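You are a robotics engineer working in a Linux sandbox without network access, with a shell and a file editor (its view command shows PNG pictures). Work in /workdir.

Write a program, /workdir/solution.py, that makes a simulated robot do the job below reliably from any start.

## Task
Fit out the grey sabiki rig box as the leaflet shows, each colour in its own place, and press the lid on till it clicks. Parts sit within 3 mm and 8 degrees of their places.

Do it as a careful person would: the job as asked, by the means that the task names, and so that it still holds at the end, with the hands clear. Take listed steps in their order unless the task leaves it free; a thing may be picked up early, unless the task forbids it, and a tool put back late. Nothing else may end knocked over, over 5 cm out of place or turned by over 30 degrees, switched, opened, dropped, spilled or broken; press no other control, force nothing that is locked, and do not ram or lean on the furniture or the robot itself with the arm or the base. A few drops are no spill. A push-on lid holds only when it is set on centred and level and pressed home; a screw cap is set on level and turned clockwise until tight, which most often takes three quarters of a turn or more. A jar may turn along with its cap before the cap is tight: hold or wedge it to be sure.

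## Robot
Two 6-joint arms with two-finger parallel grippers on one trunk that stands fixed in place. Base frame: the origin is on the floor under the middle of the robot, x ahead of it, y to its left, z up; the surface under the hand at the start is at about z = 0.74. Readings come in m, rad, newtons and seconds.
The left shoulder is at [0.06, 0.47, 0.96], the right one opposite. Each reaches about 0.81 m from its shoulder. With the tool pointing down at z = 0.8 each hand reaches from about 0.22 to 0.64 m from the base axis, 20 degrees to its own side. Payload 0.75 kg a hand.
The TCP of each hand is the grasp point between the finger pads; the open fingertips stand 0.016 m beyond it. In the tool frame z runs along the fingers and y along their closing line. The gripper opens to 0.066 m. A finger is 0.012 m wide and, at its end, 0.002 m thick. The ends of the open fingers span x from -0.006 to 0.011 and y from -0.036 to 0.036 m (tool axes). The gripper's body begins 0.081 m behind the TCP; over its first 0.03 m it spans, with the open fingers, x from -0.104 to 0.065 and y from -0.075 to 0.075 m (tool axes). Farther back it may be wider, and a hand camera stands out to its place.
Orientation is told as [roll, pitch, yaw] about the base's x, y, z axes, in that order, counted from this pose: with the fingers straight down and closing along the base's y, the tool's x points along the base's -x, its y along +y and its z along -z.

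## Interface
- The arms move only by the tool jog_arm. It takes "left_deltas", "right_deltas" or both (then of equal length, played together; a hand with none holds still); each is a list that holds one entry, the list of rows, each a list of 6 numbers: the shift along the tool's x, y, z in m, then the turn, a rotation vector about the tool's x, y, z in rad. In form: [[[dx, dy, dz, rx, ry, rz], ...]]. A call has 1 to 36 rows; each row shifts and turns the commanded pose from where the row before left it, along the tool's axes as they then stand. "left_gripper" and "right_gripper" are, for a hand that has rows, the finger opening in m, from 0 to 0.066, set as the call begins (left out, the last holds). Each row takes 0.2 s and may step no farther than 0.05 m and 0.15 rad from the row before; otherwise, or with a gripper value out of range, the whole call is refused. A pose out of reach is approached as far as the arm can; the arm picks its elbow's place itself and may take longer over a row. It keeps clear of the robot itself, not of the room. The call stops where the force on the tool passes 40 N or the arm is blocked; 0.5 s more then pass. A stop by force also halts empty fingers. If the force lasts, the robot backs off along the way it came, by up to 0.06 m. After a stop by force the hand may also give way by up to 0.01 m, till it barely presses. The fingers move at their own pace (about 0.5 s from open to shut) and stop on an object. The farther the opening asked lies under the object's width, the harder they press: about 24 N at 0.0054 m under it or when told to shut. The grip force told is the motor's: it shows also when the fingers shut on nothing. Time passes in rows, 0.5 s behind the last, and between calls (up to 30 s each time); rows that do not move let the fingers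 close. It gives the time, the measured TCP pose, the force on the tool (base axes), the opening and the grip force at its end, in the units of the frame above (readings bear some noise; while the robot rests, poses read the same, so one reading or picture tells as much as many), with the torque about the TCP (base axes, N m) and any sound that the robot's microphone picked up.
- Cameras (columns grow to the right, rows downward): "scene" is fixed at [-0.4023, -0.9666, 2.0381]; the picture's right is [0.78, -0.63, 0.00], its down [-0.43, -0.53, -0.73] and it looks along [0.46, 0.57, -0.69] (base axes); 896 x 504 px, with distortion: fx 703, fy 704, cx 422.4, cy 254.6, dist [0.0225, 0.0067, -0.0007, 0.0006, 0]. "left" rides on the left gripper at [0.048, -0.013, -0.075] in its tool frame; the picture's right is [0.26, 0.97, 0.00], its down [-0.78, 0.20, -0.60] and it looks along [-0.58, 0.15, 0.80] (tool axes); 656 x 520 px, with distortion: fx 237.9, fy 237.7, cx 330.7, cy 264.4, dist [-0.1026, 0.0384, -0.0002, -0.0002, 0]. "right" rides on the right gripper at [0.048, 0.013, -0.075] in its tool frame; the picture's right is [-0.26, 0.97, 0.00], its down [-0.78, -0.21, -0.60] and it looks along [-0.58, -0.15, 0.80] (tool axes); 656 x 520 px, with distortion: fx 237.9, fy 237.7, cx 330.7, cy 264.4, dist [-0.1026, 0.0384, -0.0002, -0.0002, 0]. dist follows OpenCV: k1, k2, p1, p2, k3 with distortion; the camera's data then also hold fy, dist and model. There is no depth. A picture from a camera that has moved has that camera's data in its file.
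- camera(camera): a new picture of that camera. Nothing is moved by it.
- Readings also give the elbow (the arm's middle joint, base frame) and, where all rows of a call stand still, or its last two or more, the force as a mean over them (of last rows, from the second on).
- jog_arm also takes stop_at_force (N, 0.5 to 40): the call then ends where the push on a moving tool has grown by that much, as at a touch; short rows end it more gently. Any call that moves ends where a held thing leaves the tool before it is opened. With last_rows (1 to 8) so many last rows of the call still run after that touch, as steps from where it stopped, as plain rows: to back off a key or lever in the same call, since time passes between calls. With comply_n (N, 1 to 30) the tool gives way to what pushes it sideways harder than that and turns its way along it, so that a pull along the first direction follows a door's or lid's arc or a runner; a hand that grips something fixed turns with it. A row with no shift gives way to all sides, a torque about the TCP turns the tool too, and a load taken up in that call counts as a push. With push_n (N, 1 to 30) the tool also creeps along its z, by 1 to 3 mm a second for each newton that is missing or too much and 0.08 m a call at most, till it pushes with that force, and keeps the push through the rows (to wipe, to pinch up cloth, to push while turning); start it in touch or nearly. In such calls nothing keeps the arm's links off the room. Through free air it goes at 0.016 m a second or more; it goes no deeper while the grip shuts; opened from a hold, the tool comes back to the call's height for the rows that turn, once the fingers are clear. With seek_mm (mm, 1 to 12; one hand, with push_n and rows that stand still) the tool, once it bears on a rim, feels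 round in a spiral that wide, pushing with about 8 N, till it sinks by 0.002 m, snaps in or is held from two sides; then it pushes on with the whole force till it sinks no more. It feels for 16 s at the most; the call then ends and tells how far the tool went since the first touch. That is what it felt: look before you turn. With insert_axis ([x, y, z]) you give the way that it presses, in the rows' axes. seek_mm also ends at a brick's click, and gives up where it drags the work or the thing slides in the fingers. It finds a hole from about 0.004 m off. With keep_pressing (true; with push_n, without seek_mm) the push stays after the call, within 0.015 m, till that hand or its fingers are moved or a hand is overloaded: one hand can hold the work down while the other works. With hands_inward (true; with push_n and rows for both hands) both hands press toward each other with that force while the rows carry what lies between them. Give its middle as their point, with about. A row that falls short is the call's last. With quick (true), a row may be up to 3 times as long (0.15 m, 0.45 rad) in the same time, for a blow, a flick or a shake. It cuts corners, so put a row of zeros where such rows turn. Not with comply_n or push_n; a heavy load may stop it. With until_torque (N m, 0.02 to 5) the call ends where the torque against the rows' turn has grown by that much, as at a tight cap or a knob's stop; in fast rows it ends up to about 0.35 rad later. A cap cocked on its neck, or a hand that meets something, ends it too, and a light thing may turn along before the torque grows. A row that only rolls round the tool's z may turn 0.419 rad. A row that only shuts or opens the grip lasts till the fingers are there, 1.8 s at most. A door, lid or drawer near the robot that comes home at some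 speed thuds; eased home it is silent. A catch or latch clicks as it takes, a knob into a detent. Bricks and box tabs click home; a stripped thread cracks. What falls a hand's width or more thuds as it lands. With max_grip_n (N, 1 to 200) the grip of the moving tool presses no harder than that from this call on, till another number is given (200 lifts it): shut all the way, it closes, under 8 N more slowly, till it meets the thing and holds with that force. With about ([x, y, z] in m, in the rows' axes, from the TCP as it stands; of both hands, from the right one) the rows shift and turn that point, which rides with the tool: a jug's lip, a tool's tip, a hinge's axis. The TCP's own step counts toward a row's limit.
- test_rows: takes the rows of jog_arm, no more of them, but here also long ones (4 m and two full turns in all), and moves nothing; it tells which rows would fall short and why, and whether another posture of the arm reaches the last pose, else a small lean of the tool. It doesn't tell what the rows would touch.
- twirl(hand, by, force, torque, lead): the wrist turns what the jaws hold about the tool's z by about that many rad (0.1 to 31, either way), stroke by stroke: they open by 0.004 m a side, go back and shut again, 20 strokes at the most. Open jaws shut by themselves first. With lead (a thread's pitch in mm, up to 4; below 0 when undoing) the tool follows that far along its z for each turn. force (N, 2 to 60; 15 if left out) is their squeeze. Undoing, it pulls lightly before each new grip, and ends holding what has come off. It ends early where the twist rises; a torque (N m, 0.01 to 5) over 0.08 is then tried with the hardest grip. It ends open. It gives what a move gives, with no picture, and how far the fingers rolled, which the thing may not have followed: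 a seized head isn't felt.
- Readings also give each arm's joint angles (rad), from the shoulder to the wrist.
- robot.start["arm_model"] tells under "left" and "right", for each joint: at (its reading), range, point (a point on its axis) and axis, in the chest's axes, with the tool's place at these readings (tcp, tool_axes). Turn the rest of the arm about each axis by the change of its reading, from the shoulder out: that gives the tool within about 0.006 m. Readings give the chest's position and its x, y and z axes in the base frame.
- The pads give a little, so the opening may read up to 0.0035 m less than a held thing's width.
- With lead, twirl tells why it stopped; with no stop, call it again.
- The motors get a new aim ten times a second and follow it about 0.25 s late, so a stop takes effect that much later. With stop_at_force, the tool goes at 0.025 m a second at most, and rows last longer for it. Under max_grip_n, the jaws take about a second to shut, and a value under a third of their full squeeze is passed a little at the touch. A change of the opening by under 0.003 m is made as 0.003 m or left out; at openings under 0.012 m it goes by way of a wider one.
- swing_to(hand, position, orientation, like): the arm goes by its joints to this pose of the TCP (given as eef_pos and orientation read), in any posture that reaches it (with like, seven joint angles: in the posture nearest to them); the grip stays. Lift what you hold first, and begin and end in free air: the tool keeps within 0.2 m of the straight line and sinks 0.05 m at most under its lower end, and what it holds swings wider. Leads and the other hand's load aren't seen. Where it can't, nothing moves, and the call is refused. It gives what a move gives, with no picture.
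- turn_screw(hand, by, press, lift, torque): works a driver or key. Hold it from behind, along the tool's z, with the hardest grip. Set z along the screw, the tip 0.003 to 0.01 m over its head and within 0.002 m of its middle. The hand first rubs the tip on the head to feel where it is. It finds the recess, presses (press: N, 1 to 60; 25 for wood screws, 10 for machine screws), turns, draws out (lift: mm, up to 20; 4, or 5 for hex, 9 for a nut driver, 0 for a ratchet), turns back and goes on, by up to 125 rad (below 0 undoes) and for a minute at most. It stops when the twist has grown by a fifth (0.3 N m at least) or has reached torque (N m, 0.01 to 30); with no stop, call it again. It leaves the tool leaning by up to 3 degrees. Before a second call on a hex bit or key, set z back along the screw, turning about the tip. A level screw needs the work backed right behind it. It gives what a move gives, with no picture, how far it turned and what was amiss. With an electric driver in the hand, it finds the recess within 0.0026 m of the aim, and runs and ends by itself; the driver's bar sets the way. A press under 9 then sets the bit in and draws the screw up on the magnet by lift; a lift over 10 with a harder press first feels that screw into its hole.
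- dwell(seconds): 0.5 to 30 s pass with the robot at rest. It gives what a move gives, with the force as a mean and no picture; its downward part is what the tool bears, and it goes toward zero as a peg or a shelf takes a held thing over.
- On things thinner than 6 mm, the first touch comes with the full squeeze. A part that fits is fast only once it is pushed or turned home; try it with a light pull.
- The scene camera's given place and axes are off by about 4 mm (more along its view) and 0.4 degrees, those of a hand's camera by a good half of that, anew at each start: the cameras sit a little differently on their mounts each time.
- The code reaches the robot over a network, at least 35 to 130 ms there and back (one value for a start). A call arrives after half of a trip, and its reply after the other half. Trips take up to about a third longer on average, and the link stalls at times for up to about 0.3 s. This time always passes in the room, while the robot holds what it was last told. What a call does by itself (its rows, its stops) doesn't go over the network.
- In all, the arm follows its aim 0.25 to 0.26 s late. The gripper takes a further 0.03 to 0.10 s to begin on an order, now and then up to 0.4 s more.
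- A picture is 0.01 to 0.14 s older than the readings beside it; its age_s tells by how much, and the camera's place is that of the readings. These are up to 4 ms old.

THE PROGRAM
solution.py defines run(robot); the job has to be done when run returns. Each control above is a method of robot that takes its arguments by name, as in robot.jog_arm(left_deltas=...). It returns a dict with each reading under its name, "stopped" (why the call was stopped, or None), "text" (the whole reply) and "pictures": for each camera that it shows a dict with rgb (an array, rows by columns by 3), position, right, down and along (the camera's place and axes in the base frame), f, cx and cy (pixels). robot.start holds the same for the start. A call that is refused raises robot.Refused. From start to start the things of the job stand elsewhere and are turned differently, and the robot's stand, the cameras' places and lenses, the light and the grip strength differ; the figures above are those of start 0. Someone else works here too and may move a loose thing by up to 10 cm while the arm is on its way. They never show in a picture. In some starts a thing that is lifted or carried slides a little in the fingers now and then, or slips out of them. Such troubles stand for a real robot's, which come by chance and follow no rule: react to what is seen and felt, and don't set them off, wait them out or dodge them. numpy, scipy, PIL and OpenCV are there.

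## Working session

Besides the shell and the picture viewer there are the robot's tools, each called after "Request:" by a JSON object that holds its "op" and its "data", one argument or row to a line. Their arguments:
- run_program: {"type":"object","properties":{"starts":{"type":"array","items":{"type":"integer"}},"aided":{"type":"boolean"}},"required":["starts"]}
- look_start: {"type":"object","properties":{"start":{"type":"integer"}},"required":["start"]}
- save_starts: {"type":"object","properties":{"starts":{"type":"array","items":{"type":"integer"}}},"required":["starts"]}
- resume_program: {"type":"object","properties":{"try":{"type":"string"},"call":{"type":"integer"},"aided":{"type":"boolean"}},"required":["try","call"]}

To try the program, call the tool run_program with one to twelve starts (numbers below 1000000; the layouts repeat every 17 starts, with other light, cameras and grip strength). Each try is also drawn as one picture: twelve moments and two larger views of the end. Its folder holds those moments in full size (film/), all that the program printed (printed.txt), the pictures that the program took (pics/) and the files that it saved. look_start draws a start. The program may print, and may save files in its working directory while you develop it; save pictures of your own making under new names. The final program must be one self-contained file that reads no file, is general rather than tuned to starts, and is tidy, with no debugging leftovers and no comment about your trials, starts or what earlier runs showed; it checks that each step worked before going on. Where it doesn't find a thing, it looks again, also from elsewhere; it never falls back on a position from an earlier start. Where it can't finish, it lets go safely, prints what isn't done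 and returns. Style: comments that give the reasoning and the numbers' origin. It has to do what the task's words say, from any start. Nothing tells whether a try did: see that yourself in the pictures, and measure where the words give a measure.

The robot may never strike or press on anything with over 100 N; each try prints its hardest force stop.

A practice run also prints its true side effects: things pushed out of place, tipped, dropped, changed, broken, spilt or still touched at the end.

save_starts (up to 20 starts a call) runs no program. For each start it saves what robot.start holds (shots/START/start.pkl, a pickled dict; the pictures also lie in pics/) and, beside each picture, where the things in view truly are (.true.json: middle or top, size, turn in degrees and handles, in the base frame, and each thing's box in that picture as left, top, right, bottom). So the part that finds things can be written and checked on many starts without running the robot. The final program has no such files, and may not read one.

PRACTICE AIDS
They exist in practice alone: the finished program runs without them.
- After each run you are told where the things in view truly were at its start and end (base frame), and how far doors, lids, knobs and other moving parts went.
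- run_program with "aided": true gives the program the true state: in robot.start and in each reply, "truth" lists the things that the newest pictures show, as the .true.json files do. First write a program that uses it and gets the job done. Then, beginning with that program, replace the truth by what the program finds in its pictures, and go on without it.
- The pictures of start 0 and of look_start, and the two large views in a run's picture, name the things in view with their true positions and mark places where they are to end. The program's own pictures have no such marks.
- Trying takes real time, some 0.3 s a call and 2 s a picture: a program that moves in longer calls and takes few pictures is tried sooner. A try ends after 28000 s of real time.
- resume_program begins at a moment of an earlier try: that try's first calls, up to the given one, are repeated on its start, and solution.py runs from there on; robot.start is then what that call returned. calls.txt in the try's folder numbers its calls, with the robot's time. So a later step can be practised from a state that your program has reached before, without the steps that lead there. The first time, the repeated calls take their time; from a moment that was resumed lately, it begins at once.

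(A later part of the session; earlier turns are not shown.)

View /workdir/tmp/a.png

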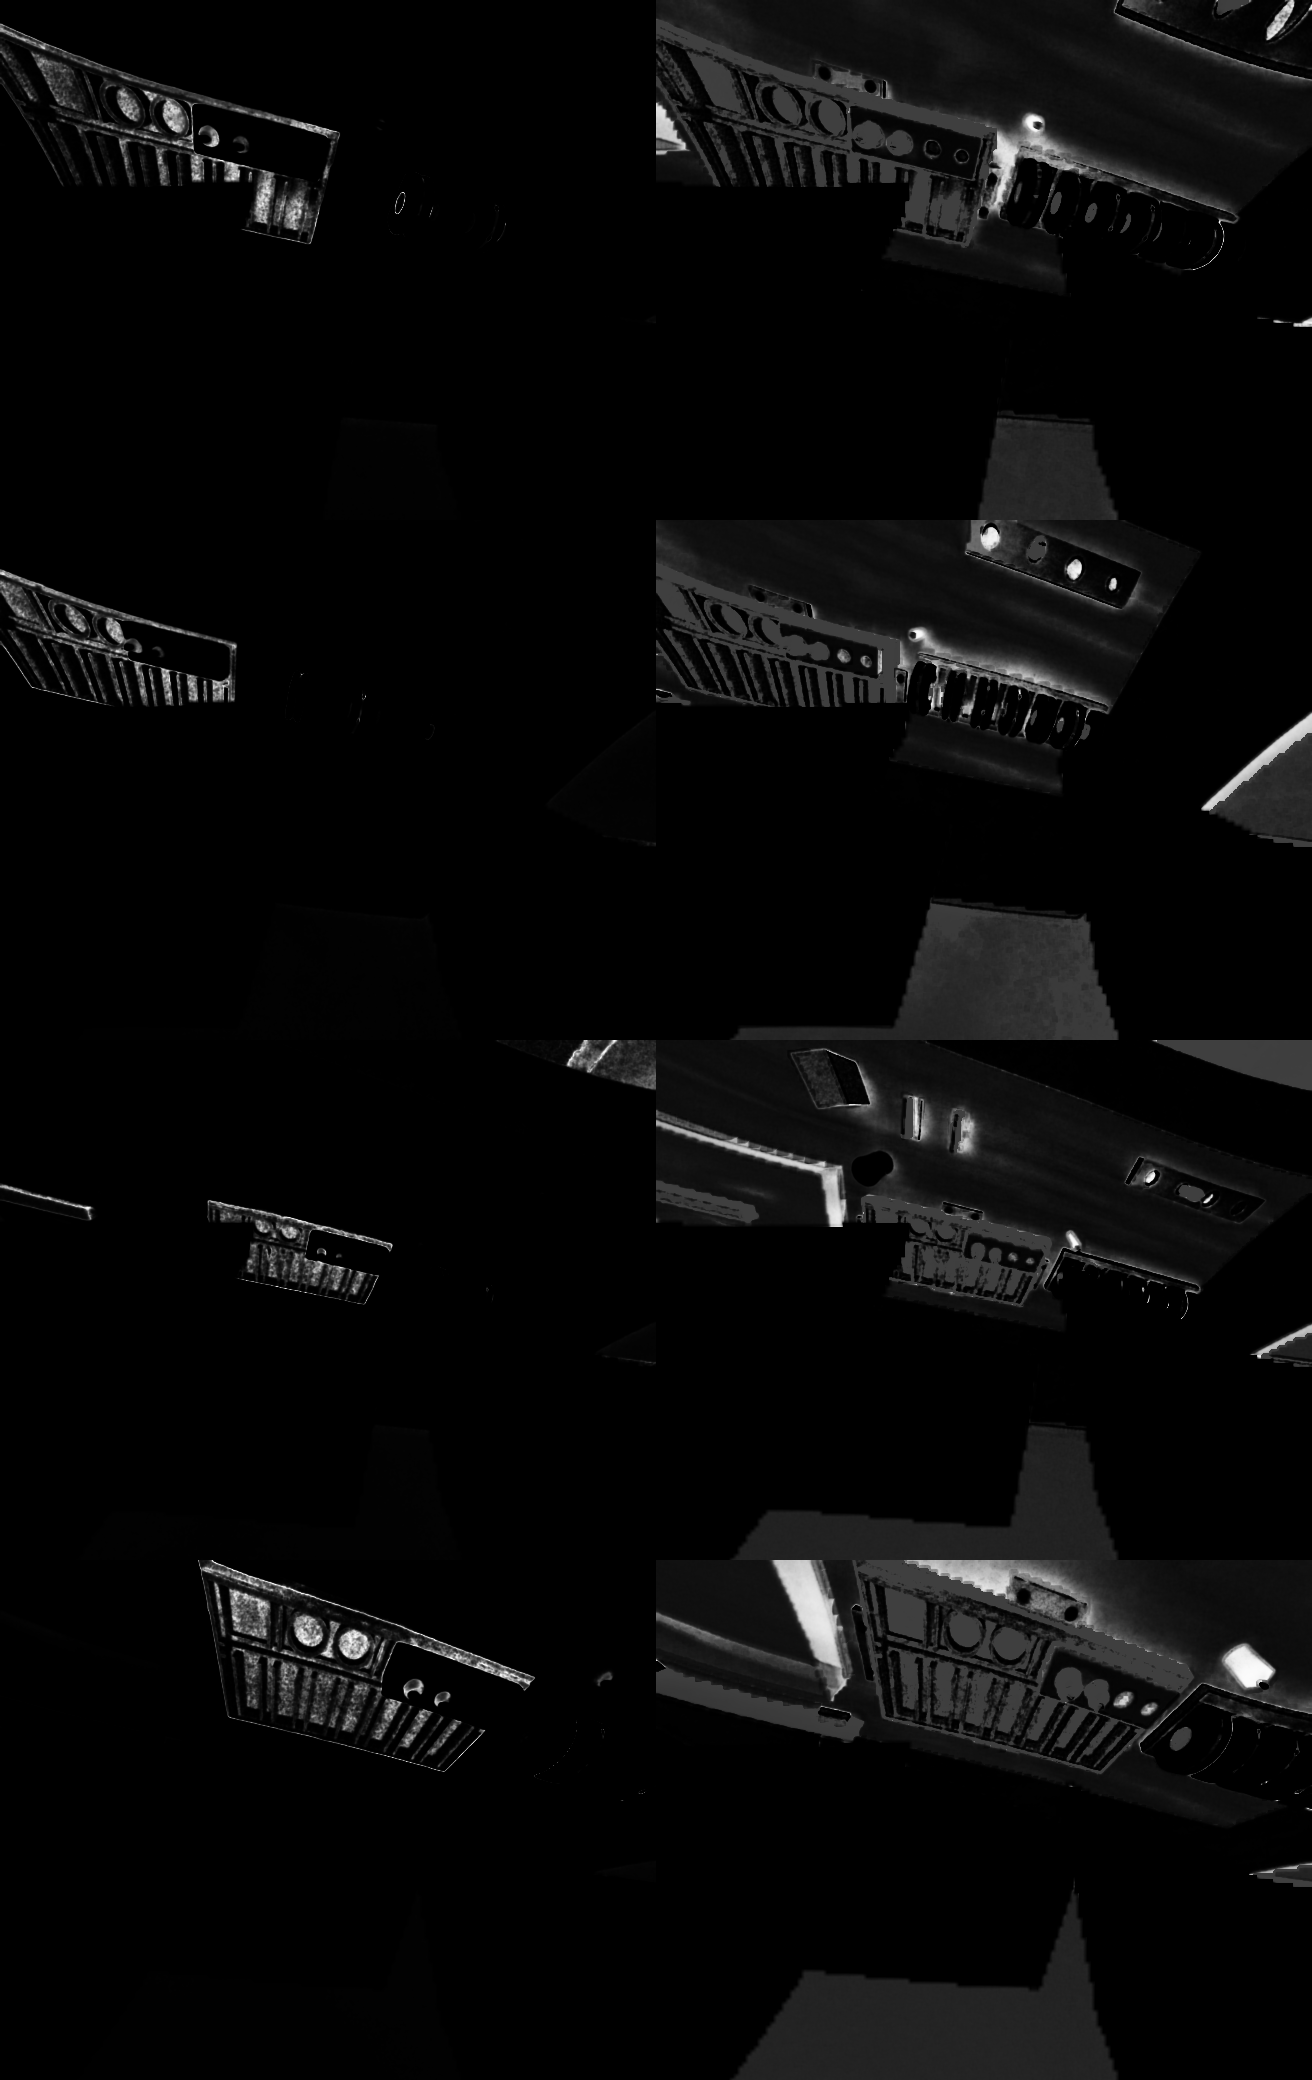

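```bash
cd /workdir && wc -l src/*.py && cat src/10_geom.py src/20_vision.py
```

```text
   196 src/10_geom.py
   275 src/20_vision.py
    62 src/30_kit.py
   279 src/40_parts.py
   320 src/50_arm.py
   230 src/60_plan.py
   191 src/70_find.py
   257 src/80_bench.py
   365 src/85_work.py
  2175 total
import copy
import functools
import itertools

import cv2
import numpy as np
from scipy.optimize import linear_sum_assignment
from scipy.spatial.transform import Rotation

# ------------------------------------------------------------------ poses
# Lengths are millimetres and poses are 4 x 4 matrices throughout.

X, Y, Z = np.eye(3)
DEG = np.pi / 180


def unit(v):
    v = np.asarray(v, float)
    return v / np.maximum(np.linalg.norm(v, axis=-1, keepdims=True), 1e-12)


def rotation(vector):
    angle = np.linalg.norm(vector)
    if angle < 1e-12:
        return np.eye(3)
    x, y, z = np.asarray(vector) / angle
    k = np.array([[0, -z, y], [z, 0, -x], [-y, x, 0]])
    return np.eye(3) + np.sin(angle) * k + (1 - np.cos(angle)) * k @ k


def rotvec(matrix):
    return Rotation.from_matrix(matrix[:3, :3]).as_rotvec()


def pose(position=(0, 0, 0), axes=np.eye(3)):
    result = np.eye(4)
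    result[:3, :3], result[:3, 3] = axes, position
    return result


def turn(vector):
    return pose(axes=rotation(vector))


def inverse(t):
    return pose(-t[:3, :3].T @ t[:3, 3], t[:3, :3].T)


def carry(t, points):
    return np.asarray(points, float) @ t[:3, :3].T + t[:3, 3]


def squared_up(axes):
    u, _, vt = np.linalg.svd(axes)
    return u @ vt


def nudged(t, step):
    """The pose shifted by step[:3] and turned about its own origin by step[3:], both in outer axes."""
    return pose(t[:3, 3] + step[:3], rotation(step[3:]) @ t[:3, :3])


def difference(a, b):
    """The step that nudges pose b onto pose a."""
    return np.r_[a[:3, 3] - b[:3, 3], rotvec(a[:3, :3] @ b[:3, :3].T)]


def raised(t, height):
    return pose(t[:3, 3] + height * Z, t[:3, :3])


def spread(shift, angle, axes=np.eye(3), lever=np.zeros(3)):
    """Covariance of a step from standard deviations (mm, degrees) along the given axes.

    The lever leads from the point that the turns are about to the origin of what is stepped.
    """
    root = np.kron(np.eye(2), axes[:3, :3])
    root[:3, 3:] = np.cross(axes[:3, :3].T, lever).T
    root = root * np.r_[np.broadcast_to(shift, 3), np.broadcast_to(angle, 3) * DEG]
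    return root @ root.T


# ------------------------------------------------------------------ shapes

class Solid:
    """A convex solid lofted through rings of corners, with points strewn along its edges.

    The light comes from above: 'shade' is the share of a level face's brightness that an upright one shows.
    """

    SPACING = 1.5

    def __init__(self, rings, colour, smooth=False, drawn=True, shade=0.65):
        v = np.array(rings, float)
        k, n = v.shape[:2]
        w = np.roll(v, -1, 1)
        sides = np.cross(w[1:] - v[:-1], v[1:] - w[:-1]).reshape(-1, 3)
        caps = np.cross(v[[0, -1]], w[[0, -1]]).sum(1)
        normals = unit(np.vstack([sides, caps]))
        on_face = np.vstack([((v[1:] + w[1:] + v[:-1] + w[:-1]) / 4).reshape(-1, 3), v[[0, -1]].mean(1)])
        self.corners = v.reshape(-1, 3)
        self.centre = self.corners.mean(0)
        self.radius = np.linalg.norm(self.corners - self.centre, axis=1).max()
        self.normals = normals * np.sign(((on_face - self.centre) * normals).sum(1))[:, None]
        self.offsets = (self.normals * on_face).sum(1)
        self.colour, self.drawn, self.shade = np.array(colour, float), drawn, shade

        side = np.arange((k - 1) * n).reshape(k - 1, n)
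        layers = np.vstack([np.full(n, side.size), side, np.full(n, side.size + 1)])
        start = np.vstack([v.reshape(-1, 3), v[:-1].reshape(-1, 3)])
        run = np.vstack([w.reshape(-1, 3), v[1:].reshape(-1, 3)]) - start
        faces = np.array([np.r_[layers[:-1].ravel(), side.ravel()],
                          np.r_[layers[1:].ravel(), np.roll(side, 1, 1).ravel()]])
        # The facets of a round solid meet in edges that show only as its outline; just its two ends have a rim.
        sharp = np.full(len(run), not smooth)
        sharp[:n] = sharp[(k - 1) * n:k * n] = True
        length = np.linalg.norm(run, axis=1)
        count = np.where(length < 0.3, 0, np.ceil(length / self.SPACING)).astype(int)
        edge = np.repeat(np.arange(len(run)), count)
        share = (np.arange(len(edge)) - np.repeat(np.cumsum(count) - count, count) + 0.5) / count[edge]
        self.edge_points = start[edge] + share[:, None] * run[edge]
        self.edge_runs = run[edge] / count[edge, None]
        self.edge_normals = self.normals[faces[:, edge]]
        self.edge_sharp = sharp[edge]


def block(xs, ys, zs, colour, **options):
    ring = [(xs[0], ys[0]), (xs[1], ys[0]), (xs[1], ys[1]), (xs[0], ys[1])]
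    return Solid([[(x, y, z) for x, y in ring] for z in zs], colour, **options)


def lathe(profile, colour, at=(0, 0), facets=32, **options):
    """A solid of revolution about z; the profile is a list of (radius, z)."""
    angles = np.arange(facets) * 2 * np.pi / facets
    grow = 2 / (1 + np.cos(np.pi / facets))      # the facets straddle the true circle
    return Solid([np.c_[at[0] + r * grow * np.cos(angles), at[1] + r * grow * np.sin(angles), np.full(facets, z)]
                  for r, z in profile], colour, smooth=True, **options)


def spot(radius, at, z, colour):
    """A round mark on a level face: a screw head, or the mouth of a hole."""
    return lathe([(radius, z - 1), (radius, z + 0.05)], colour, at, facets=24)


class Shape:
    """A rigid group of solids."""

    def __init__(self, solids):
        self.solids = solids
        drawn = [s for s in solids if s.drawn]
        self.points = np.vstack([s.edge_points for s in drawn])
        self.runs = np.vstack([s.edge_runs for s in drawn])
        self.normals = np.concatenate([s.edge_normals for s in drawn], 1)
        self.sharp = np.concatenate([s.edge_sharp for s in drawn])
        self.lots = np.arange(len(self.points)) * 0.618034 % 1     # evenly spread, for thinning out
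        self.centres = np.array([s.centre for s in solids])
        self.radii = np.array([s.radius for s in solids])
        self.corners = np.vstack([s.corners for s in solids])
        self.radius = np.linalg.norm(self.corners, axis=1).max()


class Body:
    """A shape at a pose."""

    loose = False

    def __init__(self, shape, where=np.eye(4)):
        self.shape, self.pose = shape, where


def cast(bodies, eye, rays):
    """Distance, shaded colour and body index of what each unit ray from the eye meets first."""
    depth = np.full(len(rays), np.inf)
    colour = np.tile(np.array(BACKGROUND, float), (len(rays), 1))
    owner = np.full(len(rays), -1)
    for index, body in enumerate(bodies):
        shape, origin, local = body.shape, carry(inverse(body.pose), eye), rays @ body.pose[:3, :3]
        toward = shape.centres - origin
        ahead = toward @ local.T
        near = (ahead ** 2 >= ((toward ** 2).sum(1) - shape.radii ** 2)[:, None]) & (ahead > -shape.radii[:, None])
        for solid, candidates in zip(shape.solids, near):
            rows = np.flatnonzero(candidates)
            if not len(rows):
                continue
            slope = solid.normals @ local[rows].T
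            reach = (solid.offsets - solid.normals @ origin)[:, None] / np.where(slope == 0, 1e-12, slope)
            entries = np.where(slope < 0, reach, -np.inf)
            entry = entries.max(0)
            hit = (entry > 0) & (entry < np.where(slope < 0, np.inf, reach).min(0)) & (entry < depth[rows])
            rows = rows[hit]
            up = solid.normals[entries[:, hit].argmax(0)] @ body.pose[2, :3]
            depth[rows], owner[rows] = entry[hit], index
            colour[rows] = solid.colour * (solid.shade + (1 - solid.shade) * up.clip(-0.2, 1))[:, None]
    return depth, colour, owner


# ------------------------------------------------------------------ pictures

class View:
    """A picture with its lens and the pose of its camera (columns: right, down, along)."""

    def __init__(self, picture):
        self.rgb = np.asarray(picture["rgb"])[:, :, :3].astype(np.float32)
        self.size = np.array(self.rgb.shape[1::-1])
        self.focal = np.array([picture["f"], picture.get("fy", picture["f"])])
        self.middle = np.array([picture["cx"], picture["cy"]])
        self.lens = np.array(picture.get("dist", np.zeros(5)), float)
        axes = np.array([picture["right"], picture["down"], picture["along"]], float).T
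        self.told = pose(1000 * np.array(picture["position"]), squared_up(axes))
        self.pose = self.told
        self.hand = []          # the bodies that ride with the camera and hide part of its picture

    @property
    def eye(self):
        return self.pose[:3, 3]

    def _distort(self, flat):
        k1, k2, p1, p2, k3 = self.lens
        x, y = flat[..., 0], flat[..., 1]
        r = x * x + y * y
        gain = 1 + r * (k1 + r * (k2 + r * k3))
        return np.stack([x * gain + 2 * p1 * x * y + p2 * (r + 2 * x * x),
                         y * gain + p1 * (r + 2 * y * y) + 2 * p2 * x * y], -1)

    def pixels(self, points):
        local = (points - self.eye) @ self.pose[:3, :3]
        return self._distort(local[..., :2] / np.maximum(local[..., 2:], 1.0)) * self.focal + self.middle

    def rays(self, pixels):
        seen = (np.asarray(pixels, float) - self.middle) / self.focal
        flat = seen.copy()
        for _ in range(12):
            flat += 0.8 * (seen - self._distort(flat))
        return unit(np.concatenate([flat, np.ones_like(flat[..., :1])], -1) @ self.pose[:3, :3].T)

    def at_height(self, pixels, z):
        rays = self.rays(pixels)
        return self.eye + rays * (z - self.eye[2]) / np.minimum(rays[..., 2:], -1e-6)

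    def shows(self, pixels, margin=3):
        inside = (pixels > margin) & (pixels < (self.size - 1 - margin).astype(np.float32))
        return inside[..., 0] & inside[..., 1]

    def colours(self, pixels):
        return lookup(self.rgb, pixels)

    @functools.lru_cache(maxsize=5)
    def slopes(self, blur):
        """Gradients in x and y of the blurred picture, and that picture."""
        soft = cv2.GaussianBlur(self.rgb, (0, 0), blur)
        return cv2.Sobel(soft, -1, 1, 0, scale=0.125), cv2.Sobel(soft, -1, 0, 1, scale=0.125), soft


def lookup(image, pixels):
    """Bilinear samples of an image at pixel positions of any shape."""
    pixels = np.asarray(pixels, np.float32)
    flat = pixels.reshape(-1, 2)
    padded = np.zeros((len(flat) // 512 * 512 + 512, 2), np.float32)
    padded[:len(flat)] = flat
    found = cv2.remap(image, padded.reshape(-1, 512, 2), None, cv2.INTER_LINEAR, borderMode=cv2.BORDER_REPLICATE)
    return found.reshape(len(padded), -1)[:len(flat)].reshape(pixels.shape[:-1] + image.shape[2:])


DARK = 12.0     # grey levels added before ratios are taken, so that grain in the shadows is no edge
GLOOM = (50, 42, 35)
SHADOW = 0.6    # the hand's shadow takes up to half of the light off a part


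class Edges:
    """The visible edge points of some bodies, each with the change of colour expected across it.

    Colour changes are ratios, so they hold under any brightness and colour cast. With 'shadow',
    either side may also lie in a shadow that deep (a logarithm), such as the hand casts on a part.
    """

    def __init__(self, view, bodies, others, most=1200, side=1.2, shun=(), shadow=0.0):
        points, runs, lots = [], [], []
        for body in bodies:
            shape = body.shape
            facing = ((carry(inverse(body.pose), view.eye) - shape.points) * shape.normals).sum(-1) > 0
            rows = np.flatnonzero((facing[0] != facing[1]) | (facing[0] & shape.sharp))
            points.append(carry(body.pose, shape.points[rows]))
            runs.append(shape.runs[rows] @ body.pose[:3, :3].T)
            lots.append(shape.lots[rows])
        points, runs, lots = map(np.concatenate, (points, runs, lots))
        pixels = view.pixels(points)
        along = view.pixels(points + runs) - pixels
        length = np.linalg.norm(along, axis=1)
        inside = view.shows(pixels) & ((points - view.eye) @ view.pose[:3, 2] > 10)
        # About one point in 2 px is all that holds news; about half of those picked turn out hidden.
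        pitch = max(2.0, np.minimum(length[inside], 8).sum() / (2 * most))
        rows = np.flatnonzero(inside & (lots < length / pitch))
        everything = list(bodies) + list(others) + list(shun)
        distance = np.linalg.norm(points[rows] - view.eye, axis=1)
        rows = rows[cast(everything, view.eye, unit(points[rows] - view.eye))[0] > distance - 0.4]
        across = unit(along[rows])[:, ::-1] * [1, -1]
        _, colour, owner = cast(everything, view.eye, view.rays(
            np.concatenate([pixels[rows] + side * across, pixels[rows] - side * across])))
        change = np.subtract(*np.split(np.log(colour + DARK), 2))
        size = np.linalg.norm(change, axis=1)
        keep = size > 0.12
        if shun:
            # Beside a finger the finger's own outline would be taken for the edge.
            probes = np.concatenate([pixels[rows] + (side + 3) * across, pixels[rows] - (side + 3) * across])
            keep &= (cast(shun, view.eye, view.rays(probes))[2] < 0).reshape(2, -1).all(0)
        rows = rows[keep]
        self.view, self.points, self.runs, self.size = view, points[rows], runs[rows], size[keep]
        changes = [unit(change)]
        if shadow:
            # The side of a neighbouring part may be all but black in the gap between the two.
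            neighbour = (owner >= len(bodies)) & np.array([body.loose for body in everything])[owner]
            gloomy = np.subtract(*np.split(np.log(np.where(neighbour[:, None], GLOOM, colour) + DARK), 2))
            changes += [0.88 * unit(change - shadow), 0.88 * unit(change + shadow), unit(gloomy)]
        self.changes = np.stack(changes, 1)[keep].astype(np.float32)

    def __len__(self):
        return len(self.points)

    def in_picture(self, motion, pivot):
        """Pixels, their derivatives by a step about the pivot, and the directions across the edges."""
        points = carry(motion, self.points)
        pixels = self.view.pixels(points)
        by_shift = np.stack([self.view.pixels(points + 0.1 * axis) - pixels for axis in (X, Y, Z)], -1) / 0.1
        by_turn = np.cross((points - pivot)[:, None], by_shift)
        across = unit(np.einsum("nij,nj->ni", by_shift, self.runs @ motion[:3, :3].T))[:, ::-1] * [1, -1]
        return pixels, np.concatenate([by_shift, by_turn], -1), across

    def response(self, pixels, across, blur):
        """How much the picture at pixels (points x trials x 2) looks like each edge, from 0 to 1, and the raw slope."""
        gx, gy, soft = (np.ascontiguousarray(lookup(image, pixels).swapaxes(1, 2)) for image in self.view.slopes(blur))
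        nx, ny = across.T.astype(np.float32)[:, :, None, None]
        slope = gx * nx + gy * ny
        scale = np.float32(2.5 * np.hypot(blur, 0.8)) / (soft + DARK)       # from a blurred step's slope to its height
        wanted = np.maximum((self.changes @ (slope * scale)).max(1), 0)
        total = ((gx * gx + gy * gy) * scale * scale).sum(1)
        # An edge of another direction or another colour change counts for little.
        strength = wanted * wanted * wanted / (total + 1e-4)
        half = np.minimum(0.25 * self.size, 0.25).astype(np.float32)[:, None]
        return strength ** 2 / (strength ** 2 + half ** 2) * self.view.shows(pixels, 1), (self.changes @ slope).max(1)

    def measure(self, motion, pivot, reach):
        """Across each point: its derivatives by a step, and the offsets (px) and strengths of the three best edges."""
        pixels, slopes, across = self.in_picture(motion, pivot)
        offsets = np.arange(-np.ceil(reach) - 1, np.ceil(reach) + 2)
        strength, slope = self.response(pixels[:, None] + offsets[:, None] * across[:, None], across,
                                        0.8 if reach < 7 else 1.5)
        before, here, after = slope[:, :-2], slope[:, 1:-1], slope[:, 2:]
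        strength = strength[:, 1:-1] * ((here > before) & (here >= after))
        place = (offsets[1:-1] + 0.5 * (before - after) / np.minimum(before + after - 2 * here, -1e-6)).clip(-99, 99)
        best = np.argsort(-strength, axis=1)[:, :3]
        return (np.einsum("ni,nij->nj", across, slopes),
                np.take_along_axis(place, best, 1), np.take_along_axis(strength, best, 1))


class Match:
    """Outcome of a fit: the pose, its covariance, and the share of the expected edges that was seen."""

    def __init__(self, where, cov, score, count):
        self.pose, self.cov, self.score, self.count = where, cov, score, count


RANDOM = np.random.default_rng(0)


def rough_steps(edges, pivot, cov, blurs, keep):
    """The best few steps from a random search within the covariance, narrowed down blur by blur."""
    values, vectors = np.linalg.eigh(cov)
    root = vectors * np.sqrt(values.clip(0))
    pixels, slopes, across = edges.in_picture(np.eye(4), pivot)
    moves = (slopes @ root).astype(np.float32)
    sway = np.sqrt((moves ** 2).sum(1).mean(0)) + 1e-6          # px moved per standard deviation
    trials = RANDOM.normal(size=(int(np.clip(2 * sway @ sway, 900, 5000)), 6))
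    trials[0] = 0
    for blur in blurs:
        places = pixels[:, None].astype(np.float32) + (moves @ trials.T.astype(np.float32)).transpose(0, 2, 1)
        score = edges.response(places, across, blur)[0].mean(0) - 0.004 * (trials ** 2).sum(1)
        ranked = trials[np.argsort(-score)]
        best = []
        for trial in ranked[:200]:
            if len(best) < 6 and all(np.linalg.norm((trial - b) * sway) > 1.5 * blur for b in best):
                best.append(trial)
        jitter = RANDOM.normal(size=(len(best), 60, 6)) * np.minimum(0.6 * blur / sway, 0.6)
        jitter[:, 0] = 0
        trials = (np.array(best)[:, None] + jitter).reshape(-1, 6)
    return [root @ b for b in best[:keep]]


def refine(edge_sets, frame, step, cov, reaches, prior=None):
    """Fit the pose of a frame that carries the edges, seen in one view or several, starting a step away from it."""
    information = np.linalg.inv(cov)
    prior = frame if prior is None else prior
    now = nudged(frame, step)
    normal, score, count = information, 0.0, sum(map(len, edge_sets))
    if count < 8:
        return Match(now, cov, score, count)
    for reach in reaches:
        found = [edges.measure(now @ inverse(frame), now[:3, 3], reach) for edges in edge_sets if len(edges)]
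        jacobian, place, strength = map(np.concatenate, zip(*found))
        off, step = difference(now, prior), np.zeros(6)
        for width in np.geomspace(reach / 2, max(reach / 5, 0.7), 6):
            miss = place - (jacobian @ step)[:, None]
            weight = strength * np.exp(-0.5 * (miss / width) ** 2)
            weight /= weight.sum(1, keepdims=True) + 0.25
            # Neighbouring points share their errors: together they count as 1 px each, not a fraction.
            scale = 1 / max(width, 1.0) ** 2
            normal = information + scale * jacobian.T @ (weight.sum(1)[:, None] * jacobian)
            step = np.linalg.solve(normal, scale * jacobian.T @ (weight * place).sum(1) - information @ off)
        score = (strength * np.exp(-0.5 * (place - (jacobian @ step)[:, None]) ** 2)).max(1).mean()
        now = nudged(now, step)
    return Match(now, np.linalg.inv(normal), score, count)


def sway_px(edges, pivot, cov):
    """How far the edges may lie off in the picture (root mean square, px)."""
    slopes = edges.in_picture(np.eye(4), pivot)[1]
    return np.sqrt(np.einsum("nij,jk,nik->n", slopes, cov, slopes).mean())


def align(view, bodies, others, frame, cov, **options):
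    """Match of the frame that carries the bodies; the bodies themselves are left where they are."""
    edges = Edges(view, bodies, others, 500, **options)
    if len(edges) < 8:
        return Match(frame, cov, 0.0, 0)
    sway = sway_px(edges, frame[:3, 3], cov)
    steps = [np.zeros(6)]
    if sway > 3:
        blurs = [blur for blur in (8.0, 5.0, 3.0, 1.5) if blur < sway / 2.5] or [1.5]
        coarse = Edges(view, bodies, others, 200, side=max(blurs[0] / 1.5, 1.2), **options)
        if len(coarse) >= 8:
            steps += rough_steps(coarse, frame[:3, 3], cov, blurs + [1.5], 3)
    reaches = (8, 4) if sway > 3 else (5,)
    return max((refine([edges], frame, step, cov, reaches) for step in steps), key=lambda m: m.score)


def fit_body(view, body, others, cov, shun=()):
    """Match of one body near its pose."""
    rough = align(view, [body], others, body.pose, cov, shun=shun, shadow=SHADOW)
    edges = Edges(view, [Body(body.shape, rough.pose)], others, shun=shun, shadow=SHADOW)
    return refine([edges], rough.pose, np.zeros(6), cov, (4, 2.5), prior=body.pose)


def fit_in_stereo(views, body, others, cov):
    """Match of one body in views from several sides, which tell its distance far better than its size in one does."""
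    where = body.pose
    for reaches in ((8, 4), (4, 2.5)):
        edge_sets = [Edges(view, [Body(body.shape, where)], others, shun=view.hand, shadow=SHADOW) for view in views]
        match = refine(edge_sets, where, np.zeros(6), cov, reaches, prior=body.pose)
        where = match.pose
    return match


def fit_camera(view, bodies, others, frame, cov, shun=()):
    """Correct the view's pose by bodies that are known to stand still.

    The camera rides on the frame, as do the shunned bodies (the fingers and what they hold);
    all are moved. Returns the match of the frame.
    """
    def ride(world_motion):
        back = inverse(world_motion)
        view.pose = back @ view.pose
        for body in shun:
            body.pose = back @ body.pose
        return back

    now = ride(align(view, bodies, others, frame, cov, shun=shun).pose @ inverse(frame)) @ frame
    edges = Edges(view, bodies, others, 1500, shun=shun)
    match = refine([edges], now, np.zeros(6), cov, (4, 2.5), prior=now @ inverse(frame) @ now)
    match.pose = ride(match.pose @ inverse(now)) @ now
    return match
```

```bash
cd /workdir && cat src/30_kit.py src/40_parts.py
```

```text
# ------------------------------------------------------------------ the kit
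# Kit axes: the origin lies on the board under the middle of the box, y runs along the box
# to the robot's left, z is up. Sizes were measured in close pictures of the kit; colours
# are those of a level face in plain light, and only their ratios count.

BACKGROUND, TABLE, BOARD = (150, 140, 130), (122, 137, 112), (218, 172, 118)
GREY, WOOD, BRASS, WHITE = (98, 96, 93), (165, 114, 70), (215, 175, 95), (240, 235, 225)

TABLE_Z, FLOOR_Z, SHOULDER_Z, LIP_Z = -18, 4, 18, 24
BAY_X, DIVIDER_X, WINDER_X = -31.5, -11, 19.5       # the three rows of the box, front to back
SLOT_YS = range(90, -91, -30)
GROOVE_YS, RING_YS = (6, -71), (-16, -49)

# Where the board's holders keep the parts that are not loose.
STAND_X, STAND_YS = -15, range(151, 356, 34)
STRIP_X, STRIP_YS = -155, {8: 270, 7: 190, 6: 310, 5: 230}      # by the sinker's radius
CLIP_X, CLIP_YS = -140, (-20, -65)
RAIL_X, RAIL_Y = 80, -250


def kit_shape():
    """The table, the board with its holders, and the empty box."""
    solids = [block((-245, 500), (-900, 700), (-40, TABLE_Z), TABLE, drawn=False),
              block((-194.6, 104.4), (-379.3, 379.3), (TABLE_Z, 0), BOARD),
              block((-47, 47), (-108, 108), (0, FLOOR_Z), (62, 60, 58), drawn=False),
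              block((STAND_X - 25, STAND_X + 25), (151, 355), (0, 0.1), (55, 42, 28), drawn=False),
              block((STRIP_X - 14.2, STRIP_X + 14.2), (170, 330), (0, 12), WOOD, shade=0.55)]
    solids += [spot(r + 1.3, (STRIP_X, y), 12, (50, 35, 25)) for r, y in STRIP_YS.items()]
    for y in RING_YS:
        solids += [lathe([(14.2, FLOOR_Z), (14.2, 14.5)], GREY, (BAY_X, y), shade=0.25),
                   spot(11.9, (BAY_X, y), 14.5, (45, 45, 44))]

    def add(colour, xs, ys, zs):
        solids.append(block(xs, ys, zs, colour, shade=0.35 if colour == GREY else 0.5))

    for s in (-1, 1):
        def band(middle, near, far):
            return middle + s * near, middle + s * far

        for x, y, zs in ((53.5, 114.5, (0, SHOULDER_Z)), (50, 111, (SHOULDER_Z, LIP_Z))):
            add(GREY, band(0, 47, x), (-y, y), zs)
            add(GREY, (-x, x), band(0, 108, y), zs)
        add(GREY, (-47, -16), band(0, 105, 108), (FLOOR_Z, 16))
        add(GREY, band(DIVIDER_X, 2.9, 4.9), (-108, 108), (FLOOR_Z, 10))
        for y in SLOT_YS:
            add(GREY, (-6, 47), band(y, 8.9, 11), (FLOOR_Z, 20))
        for y in GROOVE_YS:
            add(GREY, (-47, -16), band(y, 2.9, 4.9), (FLOOR_Z, 16))
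        add(WOOD, band(0, 54.4, 65.9), (-25, 25), (0, 9))
        add(WOOD, (-25, 25), band(0, 115.5, 127), (0, 9))
        for e in (-1, 1):
            add(GREY, band(DIVIDER_X, 2.9, 4.9), (e * 104, e * 108), (FLOOR_Z, LIP_Z))
            solids += [spot(3, (s * 60.1, e * 16), 9, BRASS), spot(3, (e * 16, s * 121.2), 9, BRASS)]
            add(WOOD, band(RAIL_X, 2.2, 8), (RAIL_Y + e * 65, RAIL_Y + e * 95), (0, 12))
        add(WOOD, band(STAND_X, 25.4, 33.1), (137.2, 369.4), (0, 13.8))
        for y in STAND_YS:
            add(WOOD, (STAND_X - 25.4, STAND_X + 25.4), band(y, 9.4, 13.2), (0, 14))
        for y in CLIP_YS:
            add(WOOD, (CLIP_X - 17, CLIP_X + 17), band(y, 1.8, 8), (0, 12))
    return Shape(solids)


# ------------------------------------------------------------------ the parts
# A part's own axes have their origin in its middle and lie along the kit's once it is in place.

PAD = np.array([3.8, 0, 11])        # tool axes: the middle of a fingertip's last 10 mm
FULL_GRIP = 200


def spins(axis, count):
    result = np.tile(np.eye(4), (count, 1, 1))
    result[:, :3, :3] = Rotation.from_rotvec(np.outer(np.arange(count) * 2 * np.pi / count, axis)).as_matrix()
    return result


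def products(first, second):
    return (first[:, None] @ second).reshape(-1, 4, 4)


def step(x=0, y=0, z=0, about_x=0, about_y=0):
    return np.array([x, y, z, about_x * DEG, about_y * DEG, 0])


# How firmly a part's footing fixes it: standard deviations of its lean (degrees) and its height (mm).
LEVEL, SLOTTED, PERCHED = (0.3, 0.1), (2, 0.15), (4, 1.5)


class Berth:
    """A pose to set a part down in, the heights of the rims that it has to pass, and the way there as steps from that pose.

    The first step is in free air; on the later ones the part may touch walls.
    While it passes the rims, the wrist wags it by so many degrees.
    """

    def __init__(self, where, rims=(), way=None, wag=0):
        self.pose, self.rims, self.wag = where, rims, wag
        self.depth = max(rims, default=0)
        self.way = way or [step(z=z) for z in (self.depth + 2.5, self.depth - 4.5) if z > 1.5] + [step(z=-0.5)]

    def at(self, where):
        return Berth(where, self.rims, self.way, self.wag)

    def ceiling(self, height):
        """How high a part that was sent to this height may stay by friction and still have passed the rims above."""
        if not self.rims:
            return 8        # on the bare board, a part that stops early just sits lower in the fingers
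        rim = min([rim for rim in self.rims if rim > height] + [6] * int(height < 0))      # at the end, the box's lowest rib
        return max(0.8 * rim, rim - 1.3)


class Part(Body):
    """One thing of the kit: its shape, how it can be held and lie, and where it belongs."""

    loose = True

    def __init__(self, name, solids, berth, holds, turns=(), axis=None, homes=(), squeeze=FULL_GRIP, spare=0):
        super().__init__(Shape(solids), None)
        self.name, self.berth, self.axis, self.homes = name, berth, axis, list(homes)
        self.colour = solids[0].colour
        # What to look for it by: each key is a colour (None for holes) and the corners of the patches that have it.
        self.keys = [(self.colour, [np.vstack([solid.corners[::len(solid.corners) // 16 or 1] for solid in solids
                                               if (solid.colour == self.colour).all()])])]
        self.squeeze = squeeze          # N
        self.spare = spare              # mm it may be let fall when the fingers have no room at the very bottom
        self.relays = list(homes)       # where it can wait upright for another grip
        self.host = None                # the part that it sits in
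        self.least_score = 0.3          # the share of its edges that has to show
        self.tolerance = (2.7, 7)       # the task's 3 mm and 8 degrees, less what the camera may be off
        self.snaps = False              # whether it clicks home
        self.label = None               # what is printed on its sides along x, at 2 px a millimetre
        self.half = np.abs(self.shape.corners).max(0)
        self.footing = SLOTTED
        self.last = np.zeros(3)         # where it was when it got lost
        self.tried = None               # the arm and the tool's pose of the latest grip on it
        self.grudges = []               # those of the grips that came to nothing
        self.mirages = []               # spots where it seemed to be but could not be taken
        self.ambiguous = False          # whether a close look still has to tell which way it lies

        # Twins are the turns that leave the part looking the same.
        flips = np.eye(4)[None]
        for flip in turns:
            flips = products(flips, spins(flip, 2))
        self.twins = flips if axis is None else products(flips, spins(axis, 24))
        self.fine_twins = flips if axis is None else products(flips, spins(axis, 360))

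        # A hold is a pad point, a closing line, a width and a cost; the hand may come from any side of it.
        grips = []
        for point, closing, _, _ in holds:
            first = pose(axes=np.c_[np.cross(Z, closing), closing, -Z] if closing[2] == 0 else np.c_[Y, Z, X])
            grips.append(pose(point) @ products(spins(closing, 48) @ first, spins(Z, 2)) @ pose(-PAD))
        self.grips = np.concatenate(grips)
        self.widths, self.grip_costs = np.repeat([hold[2:] for hold in holds], 96, axis=0).T

    @property
    def place(self):
        return self.berth.pose if self.host is None else self.host.pose @ self.berth.pose

    def lose(self, mirage=False):
        if self.pose is not None:
            self.mirages += [self.pose[:3, 3]] * mirage
            self.last, self.pose = self.pose[:3, 3], None

    def twin_nearest(self, target, where):
        twins = target @ self.fine_twins
        return twins[np.einsum("nij,ij->n", twins[:, :3, :3], where[:3, :3]).argmax()]

    def error(self, where, target):
        """Distance (mm) and angle (degrees) from a target."""
        off = difference(where, self.twin_nearest(target, where))
        return np.linalg.norm(off[:3]), np.linalg.norm(off[3:]) / DEG

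    def distinct(self, poses):
        """The poses, less those that are twins of an earlier one."""
        found, twins = [], np.zeros((1, 9))
        for where in poses:
            if (twins @ where[:3, :3].ravel()).max() < 2.99:        # the trace of a turn by 6 degrees
                found.append(where)
                twins = np.vstack([twins, (where @ self.fine_twins)[:, :3, :3].reshape(-1, 9)])
        return found

    def righted(self, where):
        """The twin of a pose that has the same side up as one of the rests, so that their grips agree."""
        twins, ups = where @ self.fine_twins, np.array([rest[2, :3] for rest in self.rests])
        kept = np.einsum("nii->n", self.fine_twins)
        return twins[((twins[:, 2, :3] @ ups.T).max(1) + 1e-4 * kept).argmax()]

    def look_alikes(self, where):
        """The poses on the same footing that fill the same space to 2 mm, this one first; none stands on its head."""
        cube = Rotation.create_group("O").as_matrix()
        others = [where @ pose(axes=axes) for axes in cube if np.abs(np.abs(axes) @ self.half - self.half).max() < 2]
        others = self.distinct([where] + [self.righted(other) for other in others if other[2, 2] > -0.5])
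        return [raised(other, (np.abs(other[2, :3]) - np.abs(where[2, :3])) @ self.half) for other in others]

    def rests(self):
        """The poses in which it can lie on a level top at the origin, twins left out."""
        found = []
        for vector in (0 * X, X, -X, Y, -Y, 2 * X):
            lying = turn(vector * np.pi / 2)
            up = lying[2, :3]
            footprint = np.sort(self.half[np.abs(up) < 0.5])
            height = -(self.shape.corners @ up).min()
            steady = footprint[0] > 0.2 * height and (height <= min(self.half.max() / 1.2, 30) or up[2] > 0.5)
            if steady and not any((self.twins[:, :3, :3] @ up @ other[2, :3]).max() > 0.99 for other in found):
                found.append(raised(lying, height))
        return found


def plate(half, colour):
    return block(*[(-h, h) for h in half], colour)


def level(degrees):
    return np.array([np.cos(degrees * DEG), np.sin(degrees * DEG), 0])


def in_front_row(y, half_height, room):
    """A berth between the front wall and the rail, for a part that has this much room each way along x.

    The wall stands 20 mm over the floor, the ribs across 12 mm and the rail 6 mm. So the part passes one rim
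    at a time, keeping off the wall and the corners at first, and is then leant on the wall to pass the rail.
    """
    clear, lean, inward = 1.5, 2 * room - 3.2, -y / 120
    return Berth(pose((BAY_X, y, FLOOR_Z + half_height)), (20, 12, 6),
                 [step(clear, inward, 22.5), step(clear, inward, 15.5), step(lean, 0, 7), step(lean, 0, -0.5)])


HOLES = {8: -31.5, 7: -9.5, 6: 12.5, 5: 34.5}       # the rack's holes along its length, by the sinker's radius
HOLE_DEPTH = 22


def make_rack():
    solids = [plate((14.9, 45.9, 15), (230, 194, 141))]
    solids += [spot(r + 0.9, (0, y), 15, (80, 63, 43)) for r, y in HOLES.items()]
    holds = [((0, y, z), X, 29.8, cost + abs(y) / 60) for y in (0, -15, 15) for z, cost in ((10.5, 0), (0, 0.5))]
    rack = Part("sinker rack", solids, in_front_row(58, 15, 0.6), holds, spare=4)
    rack.least_score = 0.5
    # Its wood is hardly told from the board's, but its holes are.
    rack.keys.insert(0, (None, [hole.corners[24::2] for hole in solids[1:]]))
    return rack


def make_sinker(radius, rack):
    solids = [lathe([(radius, -21.5), (radius, 12.5), (radius / 2, 16.5)], (105, 98, 95))]
    holds = [((0, 0, z), level(a), 2 * radius, cost) for a in range(0, 180, 15) for z, cost in ((8.5, 0), (0, 0.5))]
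    holds.append(((0, 0, -2.5), Z, 38, 1.5))
    berth = Berth(pose((0, HOLES[radius], 15 - HOLE_DEPTH + 21.5)), [HOLE_DEPTH])
    sinker = Part(f"{2 * radius} mm sinker", solids, berth, holds, axis=Z, spare=4,
                  homes=[Berth(pose((STRIP_X, STRIP_YS[radius], 3 + 21.5)), [9])])
    sinker.host = rack
    return sinker


def make_long_divider():
    # Its length leaves 0.6 mm at each end. So it goes in tipped: the low end first, with room to spare,
    # and the other follows while the first is kept against its wall. An end that comes down beside its slot
    # only pivots the plate in the fingers and is not felt, so both ends are wagged by 2 mm to find their slots.
    way = [step(y=y, z=z, about_x=-2.8) for y, z in ((-0.9, 28), (-0.9, 20.5), (2.2, 17.5), (2.2, 10))]
    # Tipped like that, the ends pass the 20 mm wall while the middle is 5 mm higher and 5 mm lower.
    berth = Berth(pose((DIVIDER_X, 0, FLOOR_Z + 16)), (25, 15), way + [step(y=0.5, z=2), step(z=-0.5)], wag=1.1)
    holds = [((0, y, 9), X, 3, abs(y) / 90 + (y / 75) ** 2) for y in range(-90, 91, 15)]
    return Part("long divider", [plate((1.5, 107.4, 16), WHITE)], berth, holds, turns=(Z, X),
                homes=[Berth(pose((RAIL_X, RAIL_Y, 16)), [12])])


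def make_short_divider(groove_y, clip_y):
    holds = [((0, 0, 12.5), Y, 3, 0), ((0, 0, 12.5), X, 29.8, 2)]
    return Part("short divider", [plate((14.9, 1.5, 17), WHITE)], in_front_row(groove_y, 17, 0.6), holds, turns=(Z, X),
                homes=[Berth(pose((CLIP_X, clip_y, 17)), [12])], spare=3)


# The word on the carton, 36 x 13 mm. It reads from the bottom up, and nothing else tells the top from the bottom.
SNAPS = (" ####  ## ###   ####  ######  #### ",
         "## ### ######   ####  ## ### ## ###",
         "####   ######  ###### ###### ####  ",
         "  #### ######  ###### #####    ####",
         "## ### ## ###  ###### ###    ## ###",
         " ####  ## ### ### ### ###     #### ")


def make_carton():
    holds = [((0, 0, z), closing, width, cost) for closing, width in ((X, 28.4), (Y, 26.5))
             for z, cost in ((16.5, 0), (0, 0.3))] + [((0, 0, 0), Z, 48, 1)]
    carton = Part("snap carton", [plate((14.4, 13.4, 24), (135, 85, 60))], in_front_row(-90.5, 24, 1.3),
                  holds, turns=(Z,), squeeze=8)
    carton.label = cv2.resize((np.array([list(row) for row in SNAPS]) == "#").astype(np.float32), (72, 26))
    return carton


def make_tube(name, colour, y):
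    solids = [lathe([(10.75, -23.2), (10.75, 12.5)], colour), lathe([(11.35, 12.5), (11.35, 23.2)], colour)]
    holds = [((0, 0, z), level(a), width, cost) for a in range(0, 180, 15)
             for z, width, cost in ((18, 22.2, 0), (0, 21, 0.3), (7, 21, 0.6), (-9, 21, 0.6))] + [((0, 0, 0), Z, 46.4, 1)]
    return Part(f"{name} bead tube", solids, Berth(pose((BAY_X, y, FLOOR_Z + 23.2)), [10.5]), holds, axis=Z, squeeze=15)


WINDERS = {"red": (172, 48, 42), "orange": (228, 112, 43), "yellow": (232, 182, 45), "green": (65, 115, 60),
           "teal": (46, 108, 100), "blue": (56, 82, 130), "purple": (118, 74, 138)}     # in the leaflet's order


def make_winder(name, slot_y):
    """A winder's own z is its axis, which lies along the box."""
    on_edge = rotation(X * np.pi / 2)
    solids = [lathe([(26.5, 2.2 * s), (26.5, 7.5 * s)], WINDERS[name], facets=48) for s in (-1, 1)]
    solids += [lathe([(25.9, -2.2), (25.9, 2.2)], (185, 180, 160)), lathe([(10.2, -7.55), (10.2, 7.55)], (215, 200, 180))]
    slots = {y: Berth(pose((WINDER_X, y, FLOOR_Z + 26.5), on_edge), [16]) for y in SLOT_YS}
    holds = [(17 * level(a), Z, 15, 0) for a in range(0, 360, 30)]
    holds += [((0, 0, 0), level(a), 53, 1) for a in range(0, 180, 15)]
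    winder = Part(f"{name} winder", solids, slots[slot_y], holds, turns=(X,), axis=Z,
                  homes=[Berth(pose((STAND_X, y, 26.2), on_edge), [14]) for y in STAND_YS])
    winder.relays += slots.values()
    return winder


def make_lid():
    solids = [block((-7, 7), (-39.4, 39.4), (23, 39), (95, 90, 88)), plate((53.4, 114.2, 23), (190, 165, 140))]
    holds = [((0, y, 32), X, 14, abs(y) / 40) for y in range(-30, 31, 10)]
    loose = SHOULDER_Z + 1      # where its rim rests till it is pressed home
    rims = LIP_Z - loose, (LIP_Z - loose) / 2       # with just one end on the lip, its middle is half as high
    lid = Part("lid", solids, Berth(pose((0, 0, loose + 23)), rims), holds, turns=(Z,))
    lid.snaps = True
    lid.tolerance = (2, 2)      # with one side on the lip it leans by 2.7 degrees or more
    return lid


def leaflet_steps():
    """The parts, in the groups and the order of the leaflet's steps 2 to 8."""
    rack = make_rack()
    return [[rack],
            [make_sinker(radius, rack) for radius in HOLES],
            [make_long_divider()],
            [make_short_divider(*ys) for ys in zip(GROOVE_YS, CLIP_YS)],
            [make_carton(), make_tube("pink", (240, 130, 155), RING_YS[1]), make_tube("green", (132, 195, 73), RING_YS[0])],
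            # The far slots first: their winders change hands in a middle slot, which has to be free for that.
            [make_winder(*pair) for pair in zip(WINDERS, SLOT_YS)][::-1],
            [make_lid()]]


# The leaflet: an A3 card that leans back by 29.5 degrees, with its lower edge at the origin.
EASEL = Shape([Solid([[(x + dx, y, z) for dx, y in ((0, -210), (0, 210), (3, 210), (3, -210))]
                      for x, z in ((0, 0), (149, 263))], (250, 240, 225))])
```

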